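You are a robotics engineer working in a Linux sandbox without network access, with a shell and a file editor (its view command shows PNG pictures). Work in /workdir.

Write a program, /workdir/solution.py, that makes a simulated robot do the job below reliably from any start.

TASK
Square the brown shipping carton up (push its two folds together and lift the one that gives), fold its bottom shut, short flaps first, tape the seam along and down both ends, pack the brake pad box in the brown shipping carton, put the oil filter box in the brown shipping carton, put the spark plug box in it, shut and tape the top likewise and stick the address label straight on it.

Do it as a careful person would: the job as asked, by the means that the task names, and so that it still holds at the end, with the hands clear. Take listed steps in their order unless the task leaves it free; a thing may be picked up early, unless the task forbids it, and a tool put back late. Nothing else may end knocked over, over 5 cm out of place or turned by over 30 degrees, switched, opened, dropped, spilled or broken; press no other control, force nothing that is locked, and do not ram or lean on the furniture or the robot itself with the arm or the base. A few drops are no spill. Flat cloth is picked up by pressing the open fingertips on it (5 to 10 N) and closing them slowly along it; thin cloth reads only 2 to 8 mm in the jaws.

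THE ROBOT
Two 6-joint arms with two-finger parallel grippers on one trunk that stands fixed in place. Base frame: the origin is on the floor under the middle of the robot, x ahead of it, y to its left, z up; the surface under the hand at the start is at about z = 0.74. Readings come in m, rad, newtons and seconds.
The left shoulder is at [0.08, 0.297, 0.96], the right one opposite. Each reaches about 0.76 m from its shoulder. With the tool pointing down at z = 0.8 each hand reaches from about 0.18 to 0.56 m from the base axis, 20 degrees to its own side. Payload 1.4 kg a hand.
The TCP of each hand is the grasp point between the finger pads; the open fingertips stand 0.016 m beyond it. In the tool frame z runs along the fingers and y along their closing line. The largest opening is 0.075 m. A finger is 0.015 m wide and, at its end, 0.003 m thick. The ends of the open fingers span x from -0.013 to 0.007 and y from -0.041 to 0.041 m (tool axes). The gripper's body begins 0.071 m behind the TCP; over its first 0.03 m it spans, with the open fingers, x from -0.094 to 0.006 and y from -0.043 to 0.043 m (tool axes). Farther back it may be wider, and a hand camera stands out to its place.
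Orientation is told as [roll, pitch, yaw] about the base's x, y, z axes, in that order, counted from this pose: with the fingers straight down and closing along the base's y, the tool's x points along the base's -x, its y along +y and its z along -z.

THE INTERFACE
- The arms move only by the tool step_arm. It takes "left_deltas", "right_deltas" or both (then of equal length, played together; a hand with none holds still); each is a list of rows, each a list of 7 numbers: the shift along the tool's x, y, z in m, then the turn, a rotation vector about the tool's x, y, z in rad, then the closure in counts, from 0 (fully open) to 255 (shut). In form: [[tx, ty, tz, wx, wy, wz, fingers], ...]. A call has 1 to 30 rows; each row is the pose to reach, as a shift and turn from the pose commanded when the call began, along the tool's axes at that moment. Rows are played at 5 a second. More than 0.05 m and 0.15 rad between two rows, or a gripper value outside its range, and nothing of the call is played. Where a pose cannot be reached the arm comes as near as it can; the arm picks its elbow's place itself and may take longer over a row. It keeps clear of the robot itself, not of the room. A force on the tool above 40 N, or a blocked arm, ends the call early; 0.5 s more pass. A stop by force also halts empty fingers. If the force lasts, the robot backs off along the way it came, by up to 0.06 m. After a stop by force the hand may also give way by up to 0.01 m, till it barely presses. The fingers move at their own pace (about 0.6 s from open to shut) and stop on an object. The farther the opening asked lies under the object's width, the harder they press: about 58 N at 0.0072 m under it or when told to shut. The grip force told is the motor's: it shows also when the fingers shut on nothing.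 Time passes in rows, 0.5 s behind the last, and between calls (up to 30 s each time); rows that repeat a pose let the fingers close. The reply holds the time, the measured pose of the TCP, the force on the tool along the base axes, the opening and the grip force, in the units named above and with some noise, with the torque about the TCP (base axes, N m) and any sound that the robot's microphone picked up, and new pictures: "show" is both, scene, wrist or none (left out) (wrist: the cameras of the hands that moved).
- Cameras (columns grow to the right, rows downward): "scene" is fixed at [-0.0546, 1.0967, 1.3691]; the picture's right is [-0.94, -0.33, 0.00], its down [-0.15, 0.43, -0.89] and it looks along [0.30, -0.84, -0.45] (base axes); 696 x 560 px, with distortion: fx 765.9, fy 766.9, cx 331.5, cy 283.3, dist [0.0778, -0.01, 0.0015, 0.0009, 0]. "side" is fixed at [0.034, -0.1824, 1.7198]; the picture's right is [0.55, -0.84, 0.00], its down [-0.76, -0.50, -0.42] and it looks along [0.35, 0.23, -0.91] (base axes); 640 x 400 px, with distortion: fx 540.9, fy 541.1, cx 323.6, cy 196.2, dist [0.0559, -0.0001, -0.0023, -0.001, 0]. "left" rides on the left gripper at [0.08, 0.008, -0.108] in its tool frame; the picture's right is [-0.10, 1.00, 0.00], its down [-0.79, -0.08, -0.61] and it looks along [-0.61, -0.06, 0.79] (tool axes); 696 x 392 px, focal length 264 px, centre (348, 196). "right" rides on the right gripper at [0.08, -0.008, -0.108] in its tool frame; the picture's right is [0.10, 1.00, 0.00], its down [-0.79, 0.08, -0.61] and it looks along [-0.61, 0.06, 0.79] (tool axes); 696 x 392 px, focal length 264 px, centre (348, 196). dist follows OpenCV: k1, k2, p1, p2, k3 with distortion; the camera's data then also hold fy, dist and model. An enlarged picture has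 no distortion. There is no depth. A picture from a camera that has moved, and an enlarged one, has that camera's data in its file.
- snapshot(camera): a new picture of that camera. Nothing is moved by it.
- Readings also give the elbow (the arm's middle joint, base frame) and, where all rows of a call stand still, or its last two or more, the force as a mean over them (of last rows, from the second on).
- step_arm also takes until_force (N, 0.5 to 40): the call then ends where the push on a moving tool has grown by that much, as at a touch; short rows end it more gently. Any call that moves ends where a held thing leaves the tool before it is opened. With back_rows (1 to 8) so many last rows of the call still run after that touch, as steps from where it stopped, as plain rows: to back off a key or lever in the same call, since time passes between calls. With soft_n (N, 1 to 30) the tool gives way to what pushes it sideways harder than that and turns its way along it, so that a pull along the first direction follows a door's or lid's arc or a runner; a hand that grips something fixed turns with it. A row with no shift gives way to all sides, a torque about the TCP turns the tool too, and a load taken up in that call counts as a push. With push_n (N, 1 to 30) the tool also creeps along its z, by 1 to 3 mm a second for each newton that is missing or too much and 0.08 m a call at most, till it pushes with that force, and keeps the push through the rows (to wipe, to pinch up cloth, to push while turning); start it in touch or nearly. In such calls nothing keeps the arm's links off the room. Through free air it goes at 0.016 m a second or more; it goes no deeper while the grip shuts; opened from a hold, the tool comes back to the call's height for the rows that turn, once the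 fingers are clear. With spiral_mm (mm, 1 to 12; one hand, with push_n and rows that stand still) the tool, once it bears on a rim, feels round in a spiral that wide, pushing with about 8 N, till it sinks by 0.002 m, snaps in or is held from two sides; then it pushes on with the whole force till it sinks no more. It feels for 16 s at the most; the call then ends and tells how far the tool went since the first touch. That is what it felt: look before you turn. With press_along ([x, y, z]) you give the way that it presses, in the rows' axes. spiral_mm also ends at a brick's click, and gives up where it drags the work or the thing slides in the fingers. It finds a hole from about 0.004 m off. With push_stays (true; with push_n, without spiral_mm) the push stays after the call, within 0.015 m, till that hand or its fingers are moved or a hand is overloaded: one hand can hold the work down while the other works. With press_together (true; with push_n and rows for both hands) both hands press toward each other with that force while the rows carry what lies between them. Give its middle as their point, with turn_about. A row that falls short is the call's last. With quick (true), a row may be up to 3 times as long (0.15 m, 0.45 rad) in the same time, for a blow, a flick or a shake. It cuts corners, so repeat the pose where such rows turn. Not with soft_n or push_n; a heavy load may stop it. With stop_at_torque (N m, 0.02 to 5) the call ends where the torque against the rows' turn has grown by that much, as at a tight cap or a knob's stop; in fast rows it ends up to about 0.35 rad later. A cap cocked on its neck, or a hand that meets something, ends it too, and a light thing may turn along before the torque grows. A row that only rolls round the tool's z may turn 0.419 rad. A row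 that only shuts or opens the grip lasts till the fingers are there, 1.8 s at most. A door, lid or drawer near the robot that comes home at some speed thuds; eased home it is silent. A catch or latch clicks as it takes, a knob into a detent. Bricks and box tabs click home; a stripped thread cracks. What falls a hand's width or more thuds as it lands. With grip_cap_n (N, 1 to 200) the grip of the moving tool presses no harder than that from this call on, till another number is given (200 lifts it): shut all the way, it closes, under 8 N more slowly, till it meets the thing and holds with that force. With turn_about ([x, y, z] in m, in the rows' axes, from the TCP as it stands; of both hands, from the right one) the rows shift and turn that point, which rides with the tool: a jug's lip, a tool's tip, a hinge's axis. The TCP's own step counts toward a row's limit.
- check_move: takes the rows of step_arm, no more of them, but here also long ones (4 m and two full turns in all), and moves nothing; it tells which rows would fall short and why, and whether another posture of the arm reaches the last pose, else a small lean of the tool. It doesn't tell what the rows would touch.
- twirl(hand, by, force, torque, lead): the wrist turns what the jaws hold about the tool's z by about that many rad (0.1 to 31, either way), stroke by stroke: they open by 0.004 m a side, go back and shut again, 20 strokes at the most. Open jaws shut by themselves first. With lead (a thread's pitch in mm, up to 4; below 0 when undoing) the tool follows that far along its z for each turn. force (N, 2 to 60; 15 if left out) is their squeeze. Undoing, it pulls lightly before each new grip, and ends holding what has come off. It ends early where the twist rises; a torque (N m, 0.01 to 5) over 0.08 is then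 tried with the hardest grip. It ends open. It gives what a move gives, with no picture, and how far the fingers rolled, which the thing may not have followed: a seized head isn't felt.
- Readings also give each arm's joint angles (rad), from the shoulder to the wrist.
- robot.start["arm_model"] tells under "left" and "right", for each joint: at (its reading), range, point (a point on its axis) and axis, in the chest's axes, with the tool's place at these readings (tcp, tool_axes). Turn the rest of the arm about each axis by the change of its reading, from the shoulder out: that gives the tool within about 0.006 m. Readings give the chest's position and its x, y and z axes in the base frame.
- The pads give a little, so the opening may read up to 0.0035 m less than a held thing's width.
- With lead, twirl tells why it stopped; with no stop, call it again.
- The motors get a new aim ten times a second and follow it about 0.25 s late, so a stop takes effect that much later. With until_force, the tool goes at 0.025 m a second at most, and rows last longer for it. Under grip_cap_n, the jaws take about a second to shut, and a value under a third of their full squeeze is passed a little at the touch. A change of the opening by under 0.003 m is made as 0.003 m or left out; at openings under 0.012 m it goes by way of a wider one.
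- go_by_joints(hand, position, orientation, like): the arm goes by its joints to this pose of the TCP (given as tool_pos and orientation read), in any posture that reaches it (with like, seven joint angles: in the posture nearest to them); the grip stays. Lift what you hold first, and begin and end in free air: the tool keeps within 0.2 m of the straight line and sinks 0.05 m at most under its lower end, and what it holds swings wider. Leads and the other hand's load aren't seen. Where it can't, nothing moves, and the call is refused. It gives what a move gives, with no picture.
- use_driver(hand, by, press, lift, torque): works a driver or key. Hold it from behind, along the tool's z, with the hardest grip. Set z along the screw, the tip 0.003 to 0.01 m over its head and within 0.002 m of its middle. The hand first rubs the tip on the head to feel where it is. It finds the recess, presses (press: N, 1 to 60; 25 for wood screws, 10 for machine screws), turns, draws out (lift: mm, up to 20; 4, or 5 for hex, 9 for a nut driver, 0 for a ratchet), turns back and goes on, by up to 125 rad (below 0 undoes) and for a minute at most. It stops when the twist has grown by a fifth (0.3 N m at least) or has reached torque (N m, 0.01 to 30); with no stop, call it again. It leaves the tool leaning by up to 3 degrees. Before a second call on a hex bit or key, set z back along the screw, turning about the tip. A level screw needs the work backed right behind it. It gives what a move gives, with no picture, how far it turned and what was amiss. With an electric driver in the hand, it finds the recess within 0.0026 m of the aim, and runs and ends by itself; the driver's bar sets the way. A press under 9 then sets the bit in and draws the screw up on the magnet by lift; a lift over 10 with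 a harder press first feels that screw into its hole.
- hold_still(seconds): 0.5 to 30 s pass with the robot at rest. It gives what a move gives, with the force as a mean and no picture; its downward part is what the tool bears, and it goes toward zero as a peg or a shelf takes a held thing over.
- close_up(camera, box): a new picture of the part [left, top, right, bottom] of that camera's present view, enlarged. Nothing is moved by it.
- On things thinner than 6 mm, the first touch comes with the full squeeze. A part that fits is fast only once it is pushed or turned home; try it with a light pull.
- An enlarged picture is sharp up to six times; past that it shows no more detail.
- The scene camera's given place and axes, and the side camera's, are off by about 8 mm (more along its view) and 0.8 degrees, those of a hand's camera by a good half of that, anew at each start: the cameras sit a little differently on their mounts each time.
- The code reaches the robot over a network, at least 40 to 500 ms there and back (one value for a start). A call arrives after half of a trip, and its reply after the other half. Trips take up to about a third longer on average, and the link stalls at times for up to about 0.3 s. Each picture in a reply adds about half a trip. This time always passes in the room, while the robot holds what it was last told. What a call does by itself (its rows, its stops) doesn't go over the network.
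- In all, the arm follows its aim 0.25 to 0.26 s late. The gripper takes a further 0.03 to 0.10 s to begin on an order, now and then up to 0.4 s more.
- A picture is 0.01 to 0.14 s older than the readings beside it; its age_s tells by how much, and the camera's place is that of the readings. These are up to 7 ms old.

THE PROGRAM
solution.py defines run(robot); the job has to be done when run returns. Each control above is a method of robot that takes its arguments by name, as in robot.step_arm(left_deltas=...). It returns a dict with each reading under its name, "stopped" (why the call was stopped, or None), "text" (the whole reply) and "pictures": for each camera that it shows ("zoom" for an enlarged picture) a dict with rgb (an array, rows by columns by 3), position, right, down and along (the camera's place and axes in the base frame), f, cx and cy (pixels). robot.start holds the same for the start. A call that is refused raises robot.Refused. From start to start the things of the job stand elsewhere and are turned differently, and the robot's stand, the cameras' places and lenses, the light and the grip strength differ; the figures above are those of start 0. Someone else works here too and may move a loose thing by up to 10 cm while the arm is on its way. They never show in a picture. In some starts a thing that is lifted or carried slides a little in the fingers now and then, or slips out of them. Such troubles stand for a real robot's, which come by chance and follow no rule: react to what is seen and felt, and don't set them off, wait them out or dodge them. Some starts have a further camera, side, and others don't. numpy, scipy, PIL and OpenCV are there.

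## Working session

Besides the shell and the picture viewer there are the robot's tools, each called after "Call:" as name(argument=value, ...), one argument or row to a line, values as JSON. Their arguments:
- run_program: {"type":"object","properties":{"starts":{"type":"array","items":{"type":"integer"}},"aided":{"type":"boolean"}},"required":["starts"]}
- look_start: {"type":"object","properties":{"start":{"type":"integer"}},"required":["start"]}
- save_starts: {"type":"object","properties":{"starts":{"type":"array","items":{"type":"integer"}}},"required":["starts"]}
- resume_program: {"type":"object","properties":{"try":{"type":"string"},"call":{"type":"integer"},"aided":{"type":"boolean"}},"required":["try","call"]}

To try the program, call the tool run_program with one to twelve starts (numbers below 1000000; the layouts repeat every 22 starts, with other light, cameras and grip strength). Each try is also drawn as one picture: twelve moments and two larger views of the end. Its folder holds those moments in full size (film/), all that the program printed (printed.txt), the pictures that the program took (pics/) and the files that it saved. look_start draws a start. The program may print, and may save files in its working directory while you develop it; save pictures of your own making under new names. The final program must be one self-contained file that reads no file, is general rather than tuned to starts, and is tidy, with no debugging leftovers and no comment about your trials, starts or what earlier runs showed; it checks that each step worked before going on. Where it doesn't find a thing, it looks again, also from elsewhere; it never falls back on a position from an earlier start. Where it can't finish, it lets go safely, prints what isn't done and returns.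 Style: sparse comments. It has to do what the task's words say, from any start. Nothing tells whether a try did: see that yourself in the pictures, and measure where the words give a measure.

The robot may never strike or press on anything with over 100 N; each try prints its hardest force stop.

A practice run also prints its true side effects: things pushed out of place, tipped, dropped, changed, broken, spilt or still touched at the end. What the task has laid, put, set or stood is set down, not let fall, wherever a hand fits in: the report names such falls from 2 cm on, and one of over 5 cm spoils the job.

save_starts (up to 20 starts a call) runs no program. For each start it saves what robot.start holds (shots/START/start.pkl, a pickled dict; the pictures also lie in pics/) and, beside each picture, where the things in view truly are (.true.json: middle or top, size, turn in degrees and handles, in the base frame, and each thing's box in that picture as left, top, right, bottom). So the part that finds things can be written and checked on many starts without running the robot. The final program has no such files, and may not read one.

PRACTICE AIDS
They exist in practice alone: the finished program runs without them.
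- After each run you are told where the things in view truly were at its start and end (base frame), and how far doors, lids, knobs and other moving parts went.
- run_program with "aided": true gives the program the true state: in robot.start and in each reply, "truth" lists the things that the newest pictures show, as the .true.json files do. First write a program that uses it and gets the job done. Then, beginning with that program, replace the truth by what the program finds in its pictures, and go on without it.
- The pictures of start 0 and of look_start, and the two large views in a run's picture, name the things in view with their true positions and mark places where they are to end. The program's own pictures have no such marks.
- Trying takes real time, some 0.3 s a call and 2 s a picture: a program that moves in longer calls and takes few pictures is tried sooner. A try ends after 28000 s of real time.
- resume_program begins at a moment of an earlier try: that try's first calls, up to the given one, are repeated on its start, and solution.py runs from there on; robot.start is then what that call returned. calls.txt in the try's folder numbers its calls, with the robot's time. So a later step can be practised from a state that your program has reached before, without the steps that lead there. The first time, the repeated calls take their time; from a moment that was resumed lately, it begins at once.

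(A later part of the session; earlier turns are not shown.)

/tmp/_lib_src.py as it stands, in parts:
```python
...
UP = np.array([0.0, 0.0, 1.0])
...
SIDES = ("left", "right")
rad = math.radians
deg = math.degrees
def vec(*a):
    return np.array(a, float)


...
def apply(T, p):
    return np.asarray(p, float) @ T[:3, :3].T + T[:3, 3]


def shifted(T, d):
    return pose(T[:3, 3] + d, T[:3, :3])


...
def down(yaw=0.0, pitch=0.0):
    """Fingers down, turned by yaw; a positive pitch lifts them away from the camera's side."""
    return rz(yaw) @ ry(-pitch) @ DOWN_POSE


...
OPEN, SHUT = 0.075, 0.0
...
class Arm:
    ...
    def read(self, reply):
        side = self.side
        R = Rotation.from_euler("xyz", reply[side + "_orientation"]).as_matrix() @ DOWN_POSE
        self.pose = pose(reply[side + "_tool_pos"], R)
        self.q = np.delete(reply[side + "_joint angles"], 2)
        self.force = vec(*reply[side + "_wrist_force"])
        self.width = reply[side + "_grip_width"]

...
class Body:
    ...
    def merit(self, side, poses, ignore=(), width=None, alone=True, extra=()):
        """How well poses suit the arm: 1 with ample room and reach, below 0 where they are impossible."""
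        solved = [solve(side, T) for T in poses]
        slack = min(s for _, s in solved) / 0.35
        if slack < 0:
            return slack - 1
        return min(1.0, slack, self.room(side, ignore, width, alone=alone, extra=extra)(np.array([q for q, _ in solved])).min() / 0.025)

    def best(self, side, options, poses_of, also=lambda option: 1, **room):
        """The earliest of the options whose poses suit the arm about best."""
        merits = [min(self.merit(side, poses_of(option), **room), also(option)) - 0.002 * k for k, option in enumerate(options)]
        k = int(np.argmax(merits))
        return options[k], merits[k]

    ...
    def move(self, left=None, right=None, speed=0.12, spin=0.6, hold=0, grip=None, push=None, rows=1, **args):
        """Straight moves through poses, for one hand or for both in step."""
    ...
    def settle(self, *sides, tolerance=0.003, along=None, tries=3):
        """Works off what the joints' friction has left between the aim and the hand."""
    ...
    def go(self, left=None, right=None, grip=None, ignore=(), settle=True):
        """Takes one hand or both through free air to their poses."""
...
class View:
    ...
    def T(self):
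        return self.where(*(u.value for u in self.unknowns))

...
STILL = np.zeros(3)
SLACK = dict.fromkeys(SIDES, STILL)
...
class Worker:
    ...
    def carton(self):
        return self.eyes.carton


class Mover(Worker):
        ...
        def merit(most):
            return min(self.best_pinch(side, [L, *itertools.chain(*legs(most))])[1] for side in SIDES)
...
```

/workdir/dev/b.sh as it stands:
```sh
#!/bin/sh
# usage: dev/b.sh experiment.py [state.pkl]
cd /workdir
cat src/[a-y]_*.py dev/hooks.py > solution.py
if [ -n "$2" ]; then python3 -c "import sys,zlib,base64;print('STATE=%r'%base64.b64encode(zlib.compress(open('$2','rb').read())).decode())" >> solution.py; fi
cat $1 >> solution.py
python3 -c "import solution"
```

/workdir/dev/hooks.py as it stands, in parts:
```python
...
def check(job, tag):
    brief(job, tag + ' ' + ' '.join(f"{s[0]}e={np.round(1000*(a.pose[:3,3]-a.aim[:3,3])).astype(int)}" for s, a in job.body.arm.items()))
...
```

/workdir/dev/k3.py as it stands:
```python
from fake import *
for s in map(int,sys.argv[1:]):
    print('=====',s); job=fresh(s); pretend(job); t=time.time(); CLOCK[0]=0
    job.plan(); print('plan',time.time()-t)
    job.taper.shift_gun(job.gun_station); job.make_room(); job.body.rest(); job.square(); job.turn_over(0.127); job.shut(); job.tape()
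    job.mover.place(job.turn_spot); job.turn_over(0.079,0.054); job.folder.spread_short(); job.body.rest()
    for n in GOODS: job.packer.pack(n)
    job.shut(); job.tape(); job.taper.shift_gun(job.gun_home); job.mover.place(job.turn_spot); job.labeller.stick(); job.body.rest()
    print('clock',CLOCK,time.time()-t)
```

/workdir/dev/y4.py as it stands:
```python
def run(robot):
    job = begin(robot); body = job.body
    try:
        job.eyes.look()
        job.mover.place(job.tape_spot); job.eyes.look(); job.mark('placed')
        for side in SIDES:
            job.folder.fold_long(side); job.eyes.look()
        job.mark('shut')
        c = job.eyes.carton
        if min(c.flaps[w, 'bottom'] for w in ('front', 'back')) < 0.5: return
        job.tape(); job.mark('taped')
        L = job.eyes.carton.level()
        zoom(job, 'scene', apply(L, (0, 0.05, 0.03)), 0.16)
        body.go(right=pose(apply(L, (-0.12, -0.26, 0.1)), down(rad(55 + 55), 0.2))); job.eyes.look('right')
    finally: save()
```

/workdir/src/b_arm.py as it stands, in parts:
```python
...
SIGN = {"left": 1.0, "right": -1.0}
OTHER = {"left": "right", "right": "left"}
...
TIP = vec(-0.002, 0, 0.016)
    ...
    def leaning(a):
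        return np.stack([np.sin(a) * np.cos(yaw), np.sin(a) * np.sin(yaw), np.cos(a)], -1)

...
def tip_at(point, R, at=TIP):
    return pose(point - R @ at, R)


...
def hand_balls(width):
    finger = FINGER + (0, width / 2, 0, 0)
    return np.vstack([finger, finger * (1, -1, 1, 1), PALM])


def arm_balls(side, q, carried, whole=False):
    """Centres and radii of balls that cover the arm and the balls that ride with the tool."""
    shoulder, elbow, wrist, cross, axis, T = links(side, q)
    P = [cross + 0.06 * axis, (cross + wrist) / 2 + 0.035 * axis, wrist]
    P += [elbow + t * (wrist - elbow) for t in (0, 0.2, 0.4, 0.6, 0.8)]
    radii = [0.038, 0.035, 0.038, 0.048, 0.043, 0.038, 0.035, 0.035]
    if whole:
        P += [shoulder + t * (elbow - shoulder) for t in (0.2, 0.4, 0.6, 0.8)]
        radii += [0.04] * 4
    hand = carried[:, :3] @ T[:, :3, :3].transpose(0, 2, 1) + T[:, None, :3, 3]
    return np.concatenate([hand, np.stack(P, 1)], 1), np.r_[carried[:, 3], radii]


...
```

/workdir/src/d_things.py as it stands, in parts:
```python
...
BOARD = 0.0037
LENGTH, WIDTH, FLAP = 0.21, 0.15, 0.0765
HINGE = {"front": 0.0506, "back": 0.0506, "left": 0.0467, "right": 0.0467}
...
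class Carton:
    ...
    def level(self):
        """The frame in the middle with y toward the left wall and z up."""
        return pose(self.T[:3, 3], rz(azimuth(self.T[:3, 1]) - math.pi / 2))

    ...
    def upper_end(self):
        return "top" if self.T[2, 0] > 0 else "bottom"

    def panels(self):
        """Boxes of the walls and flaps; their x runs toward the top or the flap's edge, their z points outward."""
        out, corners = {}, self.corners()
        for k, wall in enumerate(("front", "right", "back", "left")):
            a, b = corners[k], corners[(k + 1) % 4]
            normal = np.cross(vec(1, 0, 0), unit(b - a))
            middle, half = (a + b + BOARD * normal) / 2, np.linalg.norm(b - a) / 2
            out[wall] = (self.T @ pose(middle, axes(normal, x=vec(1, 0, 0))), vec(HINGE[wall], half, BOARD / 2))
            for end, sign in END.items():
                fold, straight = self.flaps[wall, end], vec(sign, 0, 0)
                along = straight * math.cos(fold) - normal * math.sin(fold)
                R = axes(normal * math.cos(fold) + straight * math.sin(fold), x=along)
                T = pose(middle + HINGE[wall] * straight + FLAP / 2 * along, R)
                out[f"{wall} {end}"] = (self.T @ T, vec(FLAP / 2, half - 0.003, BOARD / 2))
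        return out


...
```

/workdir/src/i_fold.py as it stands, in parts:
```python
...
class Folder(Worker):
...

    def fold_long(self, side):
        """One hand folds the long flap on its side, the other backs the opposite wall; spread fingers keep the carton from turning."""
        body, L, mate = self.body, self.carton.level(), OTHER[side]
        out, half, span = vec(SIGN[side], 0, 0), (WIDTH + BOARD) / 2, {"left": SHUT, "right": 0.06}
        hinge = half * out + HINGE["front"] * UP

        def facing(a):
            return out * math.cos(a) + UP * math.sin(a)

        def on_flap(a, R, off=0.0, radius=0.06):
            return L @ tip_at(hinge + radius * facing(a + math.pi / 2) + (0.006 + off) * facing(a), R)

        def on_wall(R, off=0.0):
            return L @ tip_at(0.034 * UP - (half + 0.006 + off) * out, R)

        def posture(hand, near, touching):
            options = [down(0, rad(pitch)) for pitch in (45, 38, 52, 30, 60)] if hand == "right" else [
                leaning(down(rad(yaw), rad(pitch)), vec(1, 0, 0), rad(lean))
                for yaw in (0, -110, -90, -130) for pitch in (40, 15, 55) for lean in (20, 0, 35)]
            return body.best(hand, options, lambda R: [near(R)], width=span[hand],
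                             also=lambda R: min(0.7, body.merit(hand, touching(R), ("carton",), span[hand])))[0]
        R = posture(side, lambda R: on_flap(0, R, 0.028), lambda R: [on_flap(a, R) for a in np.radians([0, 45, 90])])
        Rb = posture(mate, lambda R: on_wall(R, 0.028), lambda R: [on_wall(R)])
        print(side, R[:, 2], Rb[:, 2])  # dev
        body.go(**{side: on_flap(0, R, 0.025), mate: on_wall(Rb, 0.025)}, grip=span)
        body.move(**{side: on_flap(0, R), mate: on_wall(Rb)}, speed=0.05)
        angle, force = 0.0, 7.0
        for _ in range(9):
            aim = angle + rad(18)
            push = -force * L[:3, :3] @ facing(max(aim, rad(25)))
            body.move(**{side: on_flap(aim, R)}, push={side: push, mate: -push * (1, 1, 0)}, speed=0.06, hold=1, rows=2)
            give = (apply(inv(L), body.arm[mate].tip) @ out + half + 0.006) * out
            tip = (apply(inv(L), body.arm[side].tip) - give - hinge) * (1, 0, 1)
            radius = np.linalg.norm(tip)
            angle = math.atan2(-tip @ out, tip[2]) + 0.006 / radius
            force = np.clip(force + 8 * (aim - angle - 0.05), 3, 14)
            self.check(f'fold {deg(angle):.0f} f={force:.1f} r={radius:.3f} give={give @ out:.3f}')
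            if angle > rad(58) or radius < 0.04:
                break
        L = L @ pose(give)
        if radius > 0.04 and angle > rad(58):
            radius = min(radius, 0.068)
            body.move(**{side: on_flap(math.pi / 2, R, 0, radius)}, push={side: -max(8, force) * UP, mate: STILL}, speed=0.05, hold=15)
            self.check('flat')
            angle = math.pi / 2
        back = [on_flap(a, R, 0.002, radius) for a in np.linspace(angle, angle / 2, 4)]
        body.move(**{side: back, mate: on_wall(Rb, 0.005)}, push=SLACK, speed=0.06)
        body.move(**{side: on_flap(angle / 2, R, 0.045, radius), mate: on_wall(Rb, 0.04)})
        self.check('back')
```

Call:
resume_program(
  try="runs/043_start13",
  call=119,
  aided=true,
)

```text
start 13: the program ran to its end; ended at 271 s after 33 calls; force stops 0; side effects: none; picture: runs/044_start13/film.png
truly, at the start (base frame, m): brown shipping carton middle [0.36, -0.004, 0.742], turned -79.0 degrees; brake pad box middle [0.609, 0.14, 0.754], turned 154.0 degrees; brown shipping carton inside top [0.316, -0.013, 0.818], turned -79.0 degrees; oil filter box middle [0.461, 0.182, 0.761], turned 164.0 degrees; spark plug box middle [0.383, 0.281, 0.752], turned 52.0 degrees; address label middle [0.421, -0.406, 0.815], turned -84.0 degrees; brown shipping carton back bottom flap middle [0.3, -0.168, 0.751], turned to 0.0 degrees (shut 90.0, open 0.0); brown shipping carton back wall middle [0.387, -0.152, 0.751], turned to 178.0 degrees (shut 90.0, open 0.0); brown shipping carton right bottom flap middle [0.31, -0.197, 0.744], turned to -0.0 degrees (shut 90.0, open 0.0); brown shipping carton right wall middle [0.393, -0.181, 0.744], turned to 2.0 degrees (shut 90.0, open 0.0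); brown shipping carton front bottom flap middle [0.272, -0.021, 0.742], turned to 0.0 degrees (shut 90.0, open 0.0); brown shipping carton left bottom flap middle [0.271, 0.009, 0.748], turned to 0.0 degrees (shut 90.0, open 0.0); brown shipping carton left wall middle [0.354, 0.025, 0.748], turned to 2.0 degrees (shut 90.0, open 0.0); brown shipping carton back top flap middle [0.475, -0.135, 0.751], turned to 0.0 degrees (shut 90.0, open 0.0); brown shipping carton left top flap middle [0.437, 0.041, 0.748], turned to 0.0 degrees (shut 90.0, open 0.0); brown shipping carton right top flap middle [0.477, -0.165, 0.744], turned to -0.0 degrees (shut 90.0, open 0.0)
truly, at the end (base frame, m): brown shipping carton middle [0.396, -0.07, 0.866], turned -46.0 degrees; brake pad box middle [0.484, 0.371, 0.754], turned -91.0 degrees; oil filter box middle [0.34, 0.366, 0.761], turned -91.0 degrees; spark plug box middle [0.542, 0.223, 0.752], turned -57.0 degrees; address label middle [0.421, -0.406, 0.815], turned -84.0 degrees; brown shipping carton front bottom flap middle [0.396, -0.07, 0.955], turned to 1.5 degrees (shut 90.0, open 0.0); brown shipping carton back wall middle [0.51, 0.032, 0.866], turned to 92.6 degrees (shut 90.0, open 0.0); brown shipping carton back bottom flap middle [0.51, 0.031, 0.955], turned to 1.4 degrees (shut 90.0, open 0.0); brown shipping carton back top flap middle [0.51, 0.031, 0.778], turned to 1.3 degrees (shut 90.0, open 0.0); brown shipping carton left bottom flap middle [0.404, 0.029, 0.913], turned to 90.0 degrees (shut 90.0, open 0.0); brown shipping carton right bottom flap middle [0.502, -0.068, 0.913], turned to 90.1 degrees (shut 90.0, open 0.0); brown shipping carton left wall middle [0.379, 0.058, 0.866], turned to 87.4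 degrees (shut 90.0, open 0.0); brown shipping carton right wall middle [0.527, -0.096, 0.866], turned to 87.4 degrees (shut 90.0, open 0.0); brown shipping carton left top flap middle [0.379, 0.058, 0.782], turned to 0.0 degrees (shut 90.0, open 0.0); brown shipping carton front top flap middle [0.396, -0.07, 0.778], turned to 0.9 degrees (shut 90.0, open 0.0); brown shipping carton right top flap middle [0.527, -0.096, 0.782], turned to -0.0 degrees (shut 90.0, open 0.0)
truly, parts that move: brown shipping carton back bottom flap turns from 90 (shut) to 0 (open) degrees: 0 at the start, 0 to 14.1 on the way, 1.4 at the end; brown shipping carton back wall turns from 90 (shut) to 0 (open) degrees: 178 at the start, 86.3 to 178 on the way, 92.6 at the end; brown shipping carton right bottom flap turns from 90 (shut) to 0 (open) degrees: -0 at the start, -0 to 152.2 on the way, 90.1 at the end; brown shipping carton right wall turns from 90 (shut) to 0 (open) degrees: 2 at the start, 2 to 93.7 on the way, 87.4 at the end; brown shipping carton front bottom flap turns from 90 (shut) to 0 (open) degrees: 0 at the start, 0 to 9.7 on the way, 1.5 at the end; brown shipping carton left bottom flap turns from 90 (shut) to 0 (open) degrees: 0 at the start, 0 to 151.9 on the way, 90 at the end; brown shipping carton left wall turns from 90 (shut) to 0 (open) degrees: 2 at the start, 2 to 93.7 on the way, 87.4 at the end; brown shipping carton back top flap turns from 90 (shut) to 0 (open) degrees: 0 at the start, -0.1 to 3.3 on the way, 1.3 at the end
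.992), 'right': ((34, 45), 1.0)}
#124 pinched le=[-2 -6  1] re=[2 5 0]: th=88 lb=90 rb=90 c=[380  26 867] yaw=-5 turn=90 tilt=-0 FL=[ 4  3 -1] FR=[ 1 -4 -1]
#126 carried -0.001 le=[-3 -2  2] re=[ 3  2 -4]: th=87 lb=90 rb=90 c=[411  -1 877] yaw=22 turn=90 tilt=1 FL=[3 5 1] FR=[-4 -4 -1]
#127 carried -0.001 le=[-2 -3 -1] re=[ 2  2 -3]: th=88 lb=90 rb=90 c=[442 -27 876] yaw=47 turn=89 tilt=0 FL=[-8  9 -2] FR=[-5 -4 -1]
#128 carried -0.001 le=[-1 -1  3] re=[1 3 2]: th=89 lb=90 rb=90 c=[442 -26 866] yaw=46 turn=90 tilt=-0 FL=[-5  4  4] FR=[ 4 -4  4]
#130 released le=[0 0 2] re=[3 0 0]: th=89 lb=90 rb=90 c=[442 -26 866] yaw=46 turn=90 tilt=-0 FL=[ 3 -2  1] FR=[-11   1  -1]
MARK placed 131 t 236.7
left [-0.4686 -0.604  -0.6447] [ 0.7071  0.     -0.7071]
#135 fold 24 f=5.7 r=0.053 give=0.006 le=[ 0  4 -8] re=[6 3 0]: th=89 bb=10 lb=90 rb=90 c=[444 -24 867] yaw=45 turn=90 tilt=-0 FL=[10  4  2] FR=[-8 -9 -1]
#136 fold 27 f=7.5 r=0.052 give=0.005 le=[16 14  1] re=[ 4  2 -1]: th=87 bb=12 lb=90 rb=90 c=[444 -27 866] yaw=45 turn=90 tilt=-0 FL=[10  5  6] FR=[-7 -6 -1]
#137 fold 29 f=9.2 r=0.051 give=0.005 le=[17 15  0] re=[ 4  2 -1]: th=87 bb=13 lb=90 rb=90 c=[444 -27 866] yaw=45 turn=90 tilt=-0 FL=[10  6  6] FR=[-7 -7  1]
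#138 fold 32 f=10.9 r=0.047 give=0.005 le=[18 16 -2] re=[ 4  3 -1]: th=87 bb=13 lb=90 rb=90 c=[444 -27 866] yaw=45 turn=90 tilt=-0 FL=[12  6  8] FR=[-6 -7  1]
#139 fold 35 f=12.7 r=0.046 give=0.005 le=[18 17 -2] re=[4 3 0]: th=87 bb=14 lb=90 rb=90 c=[444 -27 866] yaw=45 turn=90 tilt=-0 FL=[ 5 10  6] FR=[-8 -8  0]
#140 fold 37 f=14.0 r=0.043 give=0.005 le=[20 18 -3] re=[4 3 0]: th=87 bb=14 lb=90 rb=90 c=[444 -27 866] yaw=45 turn=90 tilt=-0 FL=[11  9 12] FR=[-8 -8  1]
#141 fold 41 f=14.0 r=0.037 give=0.005 le=[21 21 -7] re=[ 4  3 -1]: th=87 ft=2 bb=12 lb=90 rb=90 c=[444 -27 866] yaw=45 turn=90 tilt=0 FL=[10  8 10] FR=[ -9 -10  -2]
#143 back le=[6 1 4] re=[3 2 1]: th=87 lb=90 rb=90 c=[445 -27 866] yaw=45 turn=90 tilt=0 FL=[-8  2 -2] FR=[3 3 0]
right [ 0.7071  0.     -0.7071] [-0.4686 -0.604  -0.6447]
#148 fold 32 f=4.7 r=0.053 give=0.009 le=[-8 -5 -7] re=[  0   1 -11]: th=87 fb=10 bb=4 lb=90 rb=90 c=[444 -27 875] yaw=44 turn=96 tilt=0 FL=[9 2 0] FR=[-8 -8 -1]
#149 fold 71 f=3.0 r=0.014 give=-0.004 le=[ 2  4 -7] re=[-21 -16 -32]: th=87 bt=3 bb=5 lb=90 rb=90 c=[453 -19 872] yaw=44 turn=95 tilt=0 FL=[ 7  3 -1] FR=[-9 -8 -2]
#151 back le=[4 1 2] re=[4 5 6]: th=87 lb=90 rb=90 c=[453 -19 866] yaw=44 turn=90 tilt=0 FL=[-9  1 -1] FR=[2 3 2]
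MARK shut 152 t 270.6
```

```bash
cd /workdir; python3 - <<'E'
s=open('src/b_arm.py').read()
s=s.replace('''def arm_balls(''','''def poking(point, R, way, width=0.0):
    """The tool pose whose fingertips meet, at this point, a surface that lies across the way."""
    balls = hand_balls(width)
    balls = balls[balls[:, 2] > 0.01]
    weights = np.exp(balls[:, :3] @ (way @ R) / 0.002)
    return tip_at(point - 0.003 * way, R, weights @ balls[:, :3] / weights.sum())


def arm_balls(''')
open('src/b_arm.py','w').write(s)
s=open('src/d_things.py').read()
s=s.replace('''    def panels(self):''','''    def long_flap(self, side):
        """The angle of the upper long flap that this hand folds: the left one takes the far flap."""
        return self.flaps["back" if SIGN[side] * self.T[:3, 2] @ self.level()[:3, 0] > 0 else "front", self.upper_end()]

    def panels(self):''')
open('src/d_things.py','w').write(s)
s=open('src/i_fold.py').read()
a=s.index('    def fold_long')
new='''    def fold_long(self, side):
        """One hand folds the long flap on its side; the other backs the carton on the opposite flap, nearer to the hinge."""
        body, L, mate = self.body, self.carton.level(), OTHER[side]
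        span = {"left": SHUT, "right": 0.06}
        angle, backed = self.carton.long_flap(side), self.carton.long_flap(mate)
        radius, low = 0.064, np.interp(backed, (0, rad(45)), (0.044, 0.026))

        def facing(hand, a):
            return L[:3, :3] @ vec(SIGN[hand] * math.cos(a), 0, math.sin(a))

        def point(hand, a, r):
            return apply(L, (SIGN[hand] * (WIDTH + BOARD) / 2, 0, HINGE["front"])) + r * facing(hand, a + math.pi / 2)

        def on_flap(hand, a, r, off=0.0, R=None):
            return poking(point(hand, a, r) + off * facing(hand, a), posture[hand] if R is None else R, -facing(hand, a), span[hand])

        def choose(hand, angles, r):
            options = [down(0, rad(pitch)) for pitch in (45, 38, 52, 30, 60)] if hand == "right" else [
                leaning(down(rad(yaw), rad(pitch)), vec(1, 0, 0), rad(lean))
                for yaw in (0, -110, -90, -130) for pitch in (40, 15, 55) for lean in (20, 0, 35)]
            return body.best(hand, L[:3, :3] @ options, lambda R: [on_flap(hand, angles[0], r, 0.028, R)], width=span[hand],
                             also=lambda R: min(0.7, body.merit(hand, [on_flap(hand, a, r, 0, R) for a in angles], ("carton",), span[hand])))[0]
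        posture = {side: choose(side, (angle, 0.8, 1.57), radius), mate: choose(mate, (backed,), low)}
        body.go(**{side: on_flap(side, angle, radius, 0.025), mate: on_flap(mate, backed, low, 0.025)}, grip=span)
        body.move(**{side: on_flap(side, angle, radius, 0.006), mate: on_flap(mate, backed, low, 0.006)}, speed=0.05, hold=1)
        body.settle(*SIDES, along=UP)
        angle, backed, force, give = angle + rad(6), backed + rad(8), 6.0, STILL
        body.move(**{side: on_flap(side, angle, radius), mate: on_flap(mate, backed, low)}, speed=0.05)
        for _ in range(12):
            aim, slant = angle + rad(14), min(backed, rad(50))
            push = {side: -force * facing(side, angle + rad(6)), mate: -force * math.cos(angle + rad(6)) / math.cos(slant) * facing(mate, slant)}
            body.move(**{side: shifted(on_flap(side, aim, 0.064 - 0.006 * aim), give / 2)}, push=push, speed=0.06, hold=1, rows=2)
            give = ((body.arm[mate].tip - apply(body.arm[mate].aim, TIP)) @ L[:3, 0] - 0.002 * SIGN[side]) * L[:3, 0]
            tip = point(side, aim, 0.064 - 0.006 * aim) + body.arm[side].tip - apply(body.arm[side].aim, TIP) - give / 2 - point(side, 0, 0)
            radius = math.hypot(tip @ L[:3, 0], tip[2])
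            angle = math.atan2(-tip @ facing(side, 0), tip[2]) - 0.002 / radius
            force = np.clip(force + 10 * (aim - angle - 0.05), 3, 15)
            self.check(f'fold {deg(angle):.0f} f={force:.1f} r={radius:.3f} give={give @ L[:3, 0]:.3f}')
            if angle > rad(62) or radius < 0.04:
                break
        L = shifted(L, give)
        if radius > 0.04 and angle > rad(62):
            radius, angle = min(radius, 0.066), math.pi / 2
            body.move(**{side: on_flap(side, angle, radius)}, push={side: -max(8, force) * UP, mate: STILL}, speed=0.05)
            body.move(**{mate: on_flap(mate, backed, low, 0.02)}, hold=12)
            self.check('flat')
        back = [on_flap(side, a, radius, 0.003) for a in np.linspace(angle, angle / 2, 4)]
        body.move(**{side: back, mate: on_flap(mate, backed, low, 0.02)}, push=SLACK, speed=0.06)
        body.move(**{side: on_flap(side, angle / 2, radius, 0.045), mate: on_flap(mate, backed, low, 0.05)})
        self.check('back')
'''
open('src/i_fold.py','w').write(s[:a]+new)
E
sed -i '/job.mover.place/d' dev/y4.py
cd dev; python3 k3.py 13 2>&1 | grep -v "width\|set down\|^{" | tail -3; cd ..; sh dev/b.sh dev/y4.py runs/044_start13/state_placed.pkl
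```

```text
label 46.0 0.996 38.0 1.0
press 1.0
clock [831.5999999999996] 9.929207801818848
```

Call:
resume_program(
  try="runs/044_start13",
  call=131,
  aided=true,
)

```text
start 13: the program ran to its end; ended at 426 s after 109 calls; force stops 0; side effects: none; picture: runs/045_start13/film.png
truly, at the start (base frame, m): brown shipping carton middle [0.36, -0.004, 0.742], turned -79.0 degrees; brake pad box middle [0.609, 0.14, 0.754], turned 154.0 degrees; brown shipping carton inside top [0.316, -0.013, 0.818], turned -79.0 degrees; oil filter box middle [0.461, 0.182, 0.761], turned 164.0 degrees; spark plug box middle [0.383, 0.281, 0.752], turned 52.0 degrees; address label middle [0.421, -0.406, 0.815], turned -84.0 degrees; brown shipping carton back bottom flap middle [0.3, -0.168, 0.751], turned to 0.0 degrees (shut 90.0, open 0.0); brown shipping carton back wall middle [0.387, -0.152, 0.751], turned to 178.0 degrees (shut 90.0, open 0.0); brown shipping carton right bottom flap middle [0.31, -0.197, 0.744], turned to -0.0 degrees (shut 90.0, open 0.0); brown shipping carton right wall middle [0.393, -0.181, 0.744], turned to 2.0 degrees (shut 90.0, open 0.0); brown shipping carton front bottom flap middle [0.272, -0.021, 0.742], turned to 0.0 degrees (shut 90.0, open 0.0); brown shipping carton left bottom flap middle [0.271, 0.009, 0.748], turned to 0.0 degrees (shut 90.0, open 0.0); brown shipping carton left wall middle [0.354, 0.025, 0.748], turned to 2.0 degrees (shut 90.0, open 0.0); brown shipping carton back top flap middle [0.475, -0.135, 0.751], turned to 0.0 degrees (shut 90.0, open 0.0); brown shipping carton left top flap middle [0.437, 0.041, 0.748], turned to 0.0 degrees (shut 90.0, open 0.0); brown shipping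 carton right top flap middle [0.477, -0.165, 0.744], turned to -0.0 degrees (shut 90.0, open 0.0)
truly, at the end (base frame, m): brown shipping carton middle [0.387, -0.079, 0.866], turned -46.0 degrees; brake pad box middle [0.484, 0.371, 0.754], turned -91.0 degrees; brown shipping carton inside top [0.442, -0.026, 0.911], turned -46.0 degrees; oil filter box middle [0.34, 0.366, 0.761], turned -91.0 degrees; spark plug box middle [0.542, 0.223, 0.752], turned -57.0 degrees; address label middle [0.421, -0.406, 0.815], turned -84.0 degrees; brown shipping carton right wall middle [0.519, -0.105, 0.866], turned to 87.5 degrees (shut 90.0, open 0.0); brown shipping carton right bottom flap middle [0.493, -0.076, 0.913], turned to 90.2 degrees (shut 90.0, open 0.0); brown shipping carton front bottom flap middle [0.414, -0.052, 0.917], turned to 90.3 degrees (shut 90.0, open 0.0); brown shipping carton right top flap middle [0.518, -0.105, 0.782], turned to -0.0 degrees (shut 90.0, open 0.0); brown shipping carton back bottom flap middle [0.474, -0.003, 0.917], turned to 90.1 degrees (shut 90.0, open 0.0); brown shipping carton back wall middle [0.502, 0.023, 0.866], turned to 92.5 degrees (shut 90.0, open 0.0); leaflet middle [0.752, -0.22, 0.873], turned -91.0 degrees; brown shipping carton left bottom flap middle [0.396, 0.021, 0.913], turned to 90.1 degrees (shut 90.0, open 0.0); brown shipping carton front top flap middle [0.387, -0.078, 0.778], turned to 1.0 degrees (shut 90.0, open 0.0); brown shipping carton back top flap middle [0.501, 0.022, 0.778], turned to 1.7 degrees (shut 90.0, open 0.0)
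truly, parts that move: brown shipping carton back bottom flap turns from 90 (shut) to 0 (open) degrees: 0 at the start, 0 to 90.3 on the way, 90.1 at the end; brown shipping carton back wall turns from 90 (shut) to 0 (open) degrees: 178 at the start, 90.6 to 178 on the way, 92.5 at the end; brown shipping carton right bottom flap turns from 90 (shut) to 0 (open) degrees: -0 at the start, -0 to 90.3 on the way, 90.2 at the end; brown shipping carton right wall turns from 90 (shut) to 0 (open) degrees: 2 at the start, 2 to 89.4 on the way, 87.5 at the end; brown shipping carton front bottom flap turns from 90 (shut) to 0 (open) degrees: 0 at the start, 0 to 90.4 on the way, 90.3 at the end; brown shipping carton left bottom flap turns from 90 (shut) to 0 (open) degrees: 0 at the start, 0 to 90.2 on the way, 90.1 at the end; brown shipping carton left wall turns from 90 (shut) to 0 (open) degrees: 2 at the start, 2 to 89.4 on the way, 87.5 at the end; brown shipping carton back top flap turns from 90 (shut) to 0 (open) degrees: 0 at the start, 0 to 4.9 on the way, 1.7 at the end
90 lb=90 rb=90 c=[444 -28 866] yaw=44 turn=90 tilt=0 FL=[-3  1 17] FR=[ -2 -12  -7]
  msg 215 the left forearm leant on something, up to 6 N
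#215 0.121 -0.008 read=[ 2 81  9] true=[ 4 83 11]: th=88 fb=90 bb=90 lb=90 rb=90 c=[443 -29 866] yaw=44 turn=90 tilt=-0 FL=[ 0  2 18] FR=[0 0 2]
  msg 216 heard: rip
#216 0.121 -0.028 read=[ 1 61  8] true=[ 4 63  9]: th=88 fb=90 bb=90 lb=90 rb=90 c=[443 -29 866] yaw=44 turn=90 tilt=-0 FL=[ 2  0 18] FR=[-1  1  4]
  msg 217 heard: rip
#217 0.121 -0.047 read=[ 5 52  7] true=[ 6 54 10]: th=88 fb=90 bb=90 lb=90 rb=90 c=[443 -29 866] yaw=44 turn=90 tilt=-0 FL=[ 0  1 17] FR=[-2  0  8]
  msg 218 heard: rip
#218 0.135 -0.047 read=[19 94  8] true=[19 93 11]: th=88 fb=90 bb=90 lb=90 rb=90 c=[443 -29 866] yaw=44 turn=90 tilt=-0 FL=[-3  0 15] FR=[ 2 -7  5]
  msg 219 right hand out of reach, approached as far as the arm can: row 5 (row 5: the arm would meet the other arm; short by 0.003 m and 0.017 rad)
  msg 219 the left forearm leant on something, up to 8 N
  msg 219 heard: rip
#219 0.16 -0.02 read=[  0 100   7] true=[ 0 94 10]: th=88 fb=90 bb=90 lb=90 rb=90 c=[443 -29 866] yaw=44 turn=90 tilt=0 FL=[-3  2 16] FR=[ 4  1 -3]
  msg 220 right hand out of reach, approached as far as the arm can: row 1 (row 1: the arm would meet the other arm; short by 0.009 m and 0.035 rad)
  msg 220 the left forearm leant on something, up to 8 N
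#220 0.19 0.02 read=[  0 100   7] true=[ 0 94 10]: th=88 fb=90 bb=90 lb=90 rb=90 c=[443 -29 866] yaw=44 turn=90 tilt=0 FL=[-4  2 16] FR=[ 2  1 -3]
  msg 221 right hand out of reach, approached as far as the arm can: row 1 (row 1: the arm would meet the other arm; short by 0.005 m and 0.035 rad)
  msg 221 the left forearm leant on something, up to 6 N
#221 0.21 0.04 read=[ -1 100   7] true=[ 0 94 10]: th=88 fb=90 bb=90 lb=90 rb=90 c=[443 -29 866] yaw=44 turn=90 tilt=0 FL=[-4  1 16] FR=[ 3  1 -4]
  msg 222 the left forearm leant on something, up to 7 N
  msg 222 heard: rip
  msg 224 heard: snap
  msg 225 right hand out of reach, approached as far as the arm can: row 1 (row 1: the arm can't take that pose from this posture; short by 0.01 m and 0.035 rad)
  msg 231 heard: thud
  msg 232 right hand out of reach, approached as far as the arm can: row 3 (row 3: the arm can't take that pose from this posture; short by 0.012 m and 0.0 rad)
MARK taped 233 t 412.6
  msg 236 right hand out of reach, approached as far as the arm can: row 7 (row 7: joint 6 at its end (1 is at the shoulder); short by 0.003 m and 0.035 rad)
```

```bash
cd /workdir; head -64 runs/045_start13/printed.txt | sed 's/ lb=90 rb=90//; s/ turn=90 tilt=-\?0//' | cut -c1-200; ls runs/045_start13 runs/045_start13/pics runs/045_start13/film
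```

```text
#139 fold 14 f=6.5 r=0.062 give=-0.001 le=[2 3 1] re=[ 1  1 -5]: th=88 fb=8 bb=11 c=[443 -25 867] yaw=45 FL=[11  2  2] FR=[-8 -7 -1]
#140 fold 17 f=7.9 r=0.061 give=-0.000 le=[5 6 4] re=[ 1  1 -4]: th=87 fb=10 bb=14 c=[443 -25 866] yaw=45 FL=[12  4  5] FR=[-9 -8 -1]
#141 fold 25 f=8.4 r=0.062 give=0.001 le=[2 3 3] re=[ 2  2 -3]: th=87 ft=2 fb=11 bb=24 c=[442 -25 866] yaw=45 FL=[12  4  4] FR=[-8 -7  0]
#142 fold 38 f=8.1 r=0.062 give=0.001 le=[-2  0  1] re=[ 2  2 -3]: th=87 ft=2 fb=11 bb=41 c=[442 -25 866] yaw=45 FL=[11  3  4] FR=[-7 -8 -1]
#143 fold 53 f=7.6 r=0.060 give=0.001 le=[-2  0 -1] re=[ 2  2 -3]: th=87 fb=11 bb=61 c=[442 -25 866] yaw=45 FL=[10  2  5] FR=[-6 -4  0]
#144 fold 64 f=7.6 r=0.055 give=0.001 le=[1 3 0] re=[ 2  2 -3]: th=87 fb=10 bb=76 c=[443 -25 866] yaw=45 FL=[9 1 6] FR=[-7 -6 -1]
#146 flat le=[ 4 -5  9] re=[0 2 2]: th=87 bt=5 bb=90 c=[446 -21 866] yaw=45 FL=[ 4 -2 12] FR=[2 4 2]
#148 back le=[ 6  0 10] re=[1 3 3]: th=87 bb=51 c=[446 -23 866] yaw=45 FL=[-8  3 -2] FR=[3 3 2]
#157 fold 10 f=7.5 r=0.050 give=0.008 le=[3 5 2] re=[-5 -6 -8]: th=87 fb=15 bb=64 c=[447 -25 867] yaw=44 turn=91 tilt=-0 FL=[8 4 8] FR=[-9 -8  0]
#158 fold 21 f=7.4 r=0.056 give=0.004 le=[0 2 1] re=[ 0 -1 -5]: th=87 fb=30 bb=66 c=[446 -26 866] yaw=44 FL=[10  4  9] FR=[-8 -9 -1]
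#159 fold 34 f=7.1 r=0.054 give=0.004 le=[0 3 1] re=[ 0 -1 -6]: th=87 fb=41 bb=66 c=[446 -26 866] yaw=44 FL=[2 6 6] FR=[-8 -7  0]
#160 fold 46 f=6.9 r=0.049 give=0.005 le=[1 3 2] re=[-2 -4 -7]: th=87 fb=54 bb=66 c=[446 -26 866] yaw=44 FL=[4 5 6] FR=[-7 -8  3]
#161 fold 62 f=6.1 r=0.045 give=0.006 le=[2 3 2] re=[-4 -5 -9]: th=87 fb=70 bb=66 c=[446 -26 866] yaw=44 FL=[6 2 6] FR=[-5 -6  4]
#163 flat le=[1 0 2] re=[4 1 0]: th=87 fb=90 bb=51 c=[447 -25 866] yaw=44 FL=[-8  1 -2] FR=[ 0 -1  9]
#165 back le=[ 5 -2  7] re=[0 3 6]: th=87 fb=51 bb=51 c=[442 -28 866] yaw=44 FL=[-8  1 -3] FR=[2 3 1]
MARK shut 166 t 289.2
#173 held le=[-2 -4  7] re=[ 0  0 -1]: th=88 fb=90 bt=4 bb=90 c=[447 -25 866] yaw=44 FL=[-2  2 19] FR=[-4  1 -2]
width 0.0217
MARK ready 187 t 333.6
#188 -0.119 -0.047 read=[   3 -120  -47] true=[   2 -122  -48]: th=88 fb=90 bt=4 bb=90 c=[446 -26 866] yaw=44 FL=[-3  2 18] FR=[ 8  0 -2]
  msg 189 heard: rip
#189 -0.119 -0.047 read=[   1 -112  -47] true=[   2 -119  -48]: th=88 fb=90 bt=4 bb=90 c=[446 -26 866] yaw=44 FL=[-5  6 18] FR=[11 -1 -3]
  msg 190 heard: rip
#190 -0.119 -0.02 read=[   1 -113  -19] true=[   1 -118  -20]: th=88 fb=90 bt=4 bb=90 c=[446 -26 866] yaw=44 FL=[-2  3 19] FR=[ 2 -2 -9]
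#191 -0.119 -0.002 read=[   6 -110    8] true=[   7 -113    7]: th=88 fb=90 bt=4 bb=90 c=[446 -26 866] yaw=44 FL=[-4  4 18] FR=[ 0 -2 -8]
#192 -0.117 0.016 read=[  -4 -101   16] true=[  -4 -100   15]: th=88 fb=90 bt=4 bb=90 c=[446 -26 866] yaw=44 FL=[-3  4 18] FR=[ 0 -1 -8]
#193 -0.1 0.015 read=[ -3 -88  14] true=[ -3 -88  14]: th=88 fb=90 bt=4 bb=90 c=[447 -26 866] yaw=44 FL=[-3  3 20] FR=[ 7  1 -1]
  msg 194 heard: rip
#194 -0.097 0.012 read=[ -3 -87  12] true=[ -1 -87  14]: th=88 fb=90 bt=4 bb=90 c=[446 -26 866] yaw=44 FL=[-4  3 19] FR=[6 0 4]
  msg 195 heard: rip
#195 -0.07 0.012 read=[  1 -66  11] true=[  2 -67  13]: th=88 fb=90 bt=4 bb=90 c=[446 -26 866] yaw=44 FL=[-4  4 18] FR=[5 1 4]
  msg 196 heard: rip
#196 -0.04 0.012 read=[  0 -39  10] true=[  1 -41  13]: th=88 fb=90 bt=4 bb=90 c=[446 -26 866] yaw=44 FL=[-4  4 19] FR=[ 4 -1  5]
  msg 197 heard: rip
#197 -0.01 0.012 read=[  1 -11  10] true=[  2 -15  13]: th=88 fb=90 bt=4 bb=90 c=[446 -26 866] yaw=44 FL=[-3  3 19] FR=[5 1 5]
  msg 198 left hand out of reach, approached as far as the arm can: row 4 (row 4: the arm would meet the other arm; short by 0.006 m and 0.017 rad)
  msg 203 heard: rip, rip
#203 0.02 0.012 read=[ 1 28 10] true=[ 3 26 13]: th=88 fb=90 bt=3 bb=90 c=[445 -27 866] yaw=44 FL=[2 3 1] FR=[2 1 4]
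  msg 204 heard: rip
#204 0.05 0.012 read=[ 6 53 10] true=[ 7 51 12]: th=88 fb=90 bt=2 bb=90 c=[445 -27 866] yaw=44 FL=[2 2 2] FR=[ 0 -2  2]
  msg 205 heard: rip
#205 0.08 0.012 read=[ 4 87  9] true=[ 6 84 11]: th=88 fb=90 bt=2 bb=90 c=[445 -27 866] yaw=44 FL=[3 2 1] FR=[ 1 -5  1]
  msg 206 heard: rip
#206 0.096 0.012 read=[  2 102   9] true=[  5 101  11]: th=88 fb=90 bt=2 bb=90 c=[445 -27 866] yaw=44 FL=[2 2 1] FR=[ 0 -6  0]
anchor 0.6798423460521963 [-0.604  -0.7198 -0.342 ]
  msg 211 the left forearm leant on something, up to 4 N
  msg 212 the left forearm leant on something, up to 5 N
MARK anchored 212 t 377.7
#213 0.105 0.012 read=[-1 99 10] true=[ 0 98 11]: th=88 fb=90 bb=90 c=[444 -28 866] yaw=44 FL=[-5  1 16] FR=[ 1 -8 -6]
  msg 214 right hand out of reach, approached as far as the arm can: row 2 (row 2: the arm would meet the other arm; short by 0.005 m and 0.0 rad)
  msg 214 the left forearm leant on something, up to 7 N
#214 0.124 0.008 read=[-4 99 10] true=[-4 97 10]: th=88 fb=90 bb=90 c=[444 -28 866] yaw=44 FL=[-3  1 17] FR=[ -2 -12  -7]
  msg 215 the left forearm leant on something, up to 6 N
#215 0.121 -0.008 read=[ 2 81  9] true=[ 4 83 11]: th=88 fb=90 bb=90 c=[443 -29 866] yaw=44 FL=[ 0  2 18] FR=[0 0 2]
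  msg 216 heard: rip
#216 0.121 -0.028 read=[ 1 61  8] true=[ 4 63  9]: th=88 fb=90 bb=90 c=[443 -29 866] yaw=44 FL=[ 2  0 18] FR=[-1  1  4]
  msg 217 heard: rip
#217 0.121 -0.047 read=[ 5 52  7] true=[ 6 54 10]: th=88 fb=90 bb=90 c=[443 -29 866] yaw=44 FL=[ 0  1 17] FR=[-2  0  8]
  msg 218 heard: rip
#218 0.135 -0.047 read=[19 94  8] true=[19 93 11]: th=88 fb=90 bb=90 c=[443 -29 866] yaw=44 FL=[-3  0 15] FR=[ 2 -7  5]
  msg 219 right hand out of reach, approached as far as the arm can: row 5 (row 5: the arm would meet the other arm; short by 0.003 m and 0.017 rad)
  msg 219 the left forearm leant on something, up to 8 N
  msg 219 heard: rip
#219 0.16 -0.02 read=[  0 100   7] true=[ 0 94 10]: th=88 fb=90 bb=90 c=[443 -29 866] yaw=44 FL=[-3  2 16] FR=[ 4  1 -3]
runs/045_start13:
calls.txt
film
film.png
log.pkl
pics
printed.txt
shots.pkl
solution.py
state_anchored.pkl
state_ready.pkl
state_shut.pkl
state_taped.pkl

runs/045_start13/film:
00_219s.png
01_237s.png
02_237s.png
03_265s.png
04_266s.png
05_289s.png
06_305s.png
07_331s.png
08_350s.png
09_391s.png
10_413s.png
11_426s.png

runs/045_start13/pics:
167_scene.json
167_scene.png
168_scene.json
168_scene.png
187_scene.json
187_scene.png
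205_scene.json
205_scene.png
225_scene.json
225_scene.png
226_right.json
226_right.png
278_scene.json
278_scene.png
279_zoom.json
279_zoom.png
285_right.json
285_right.png
```

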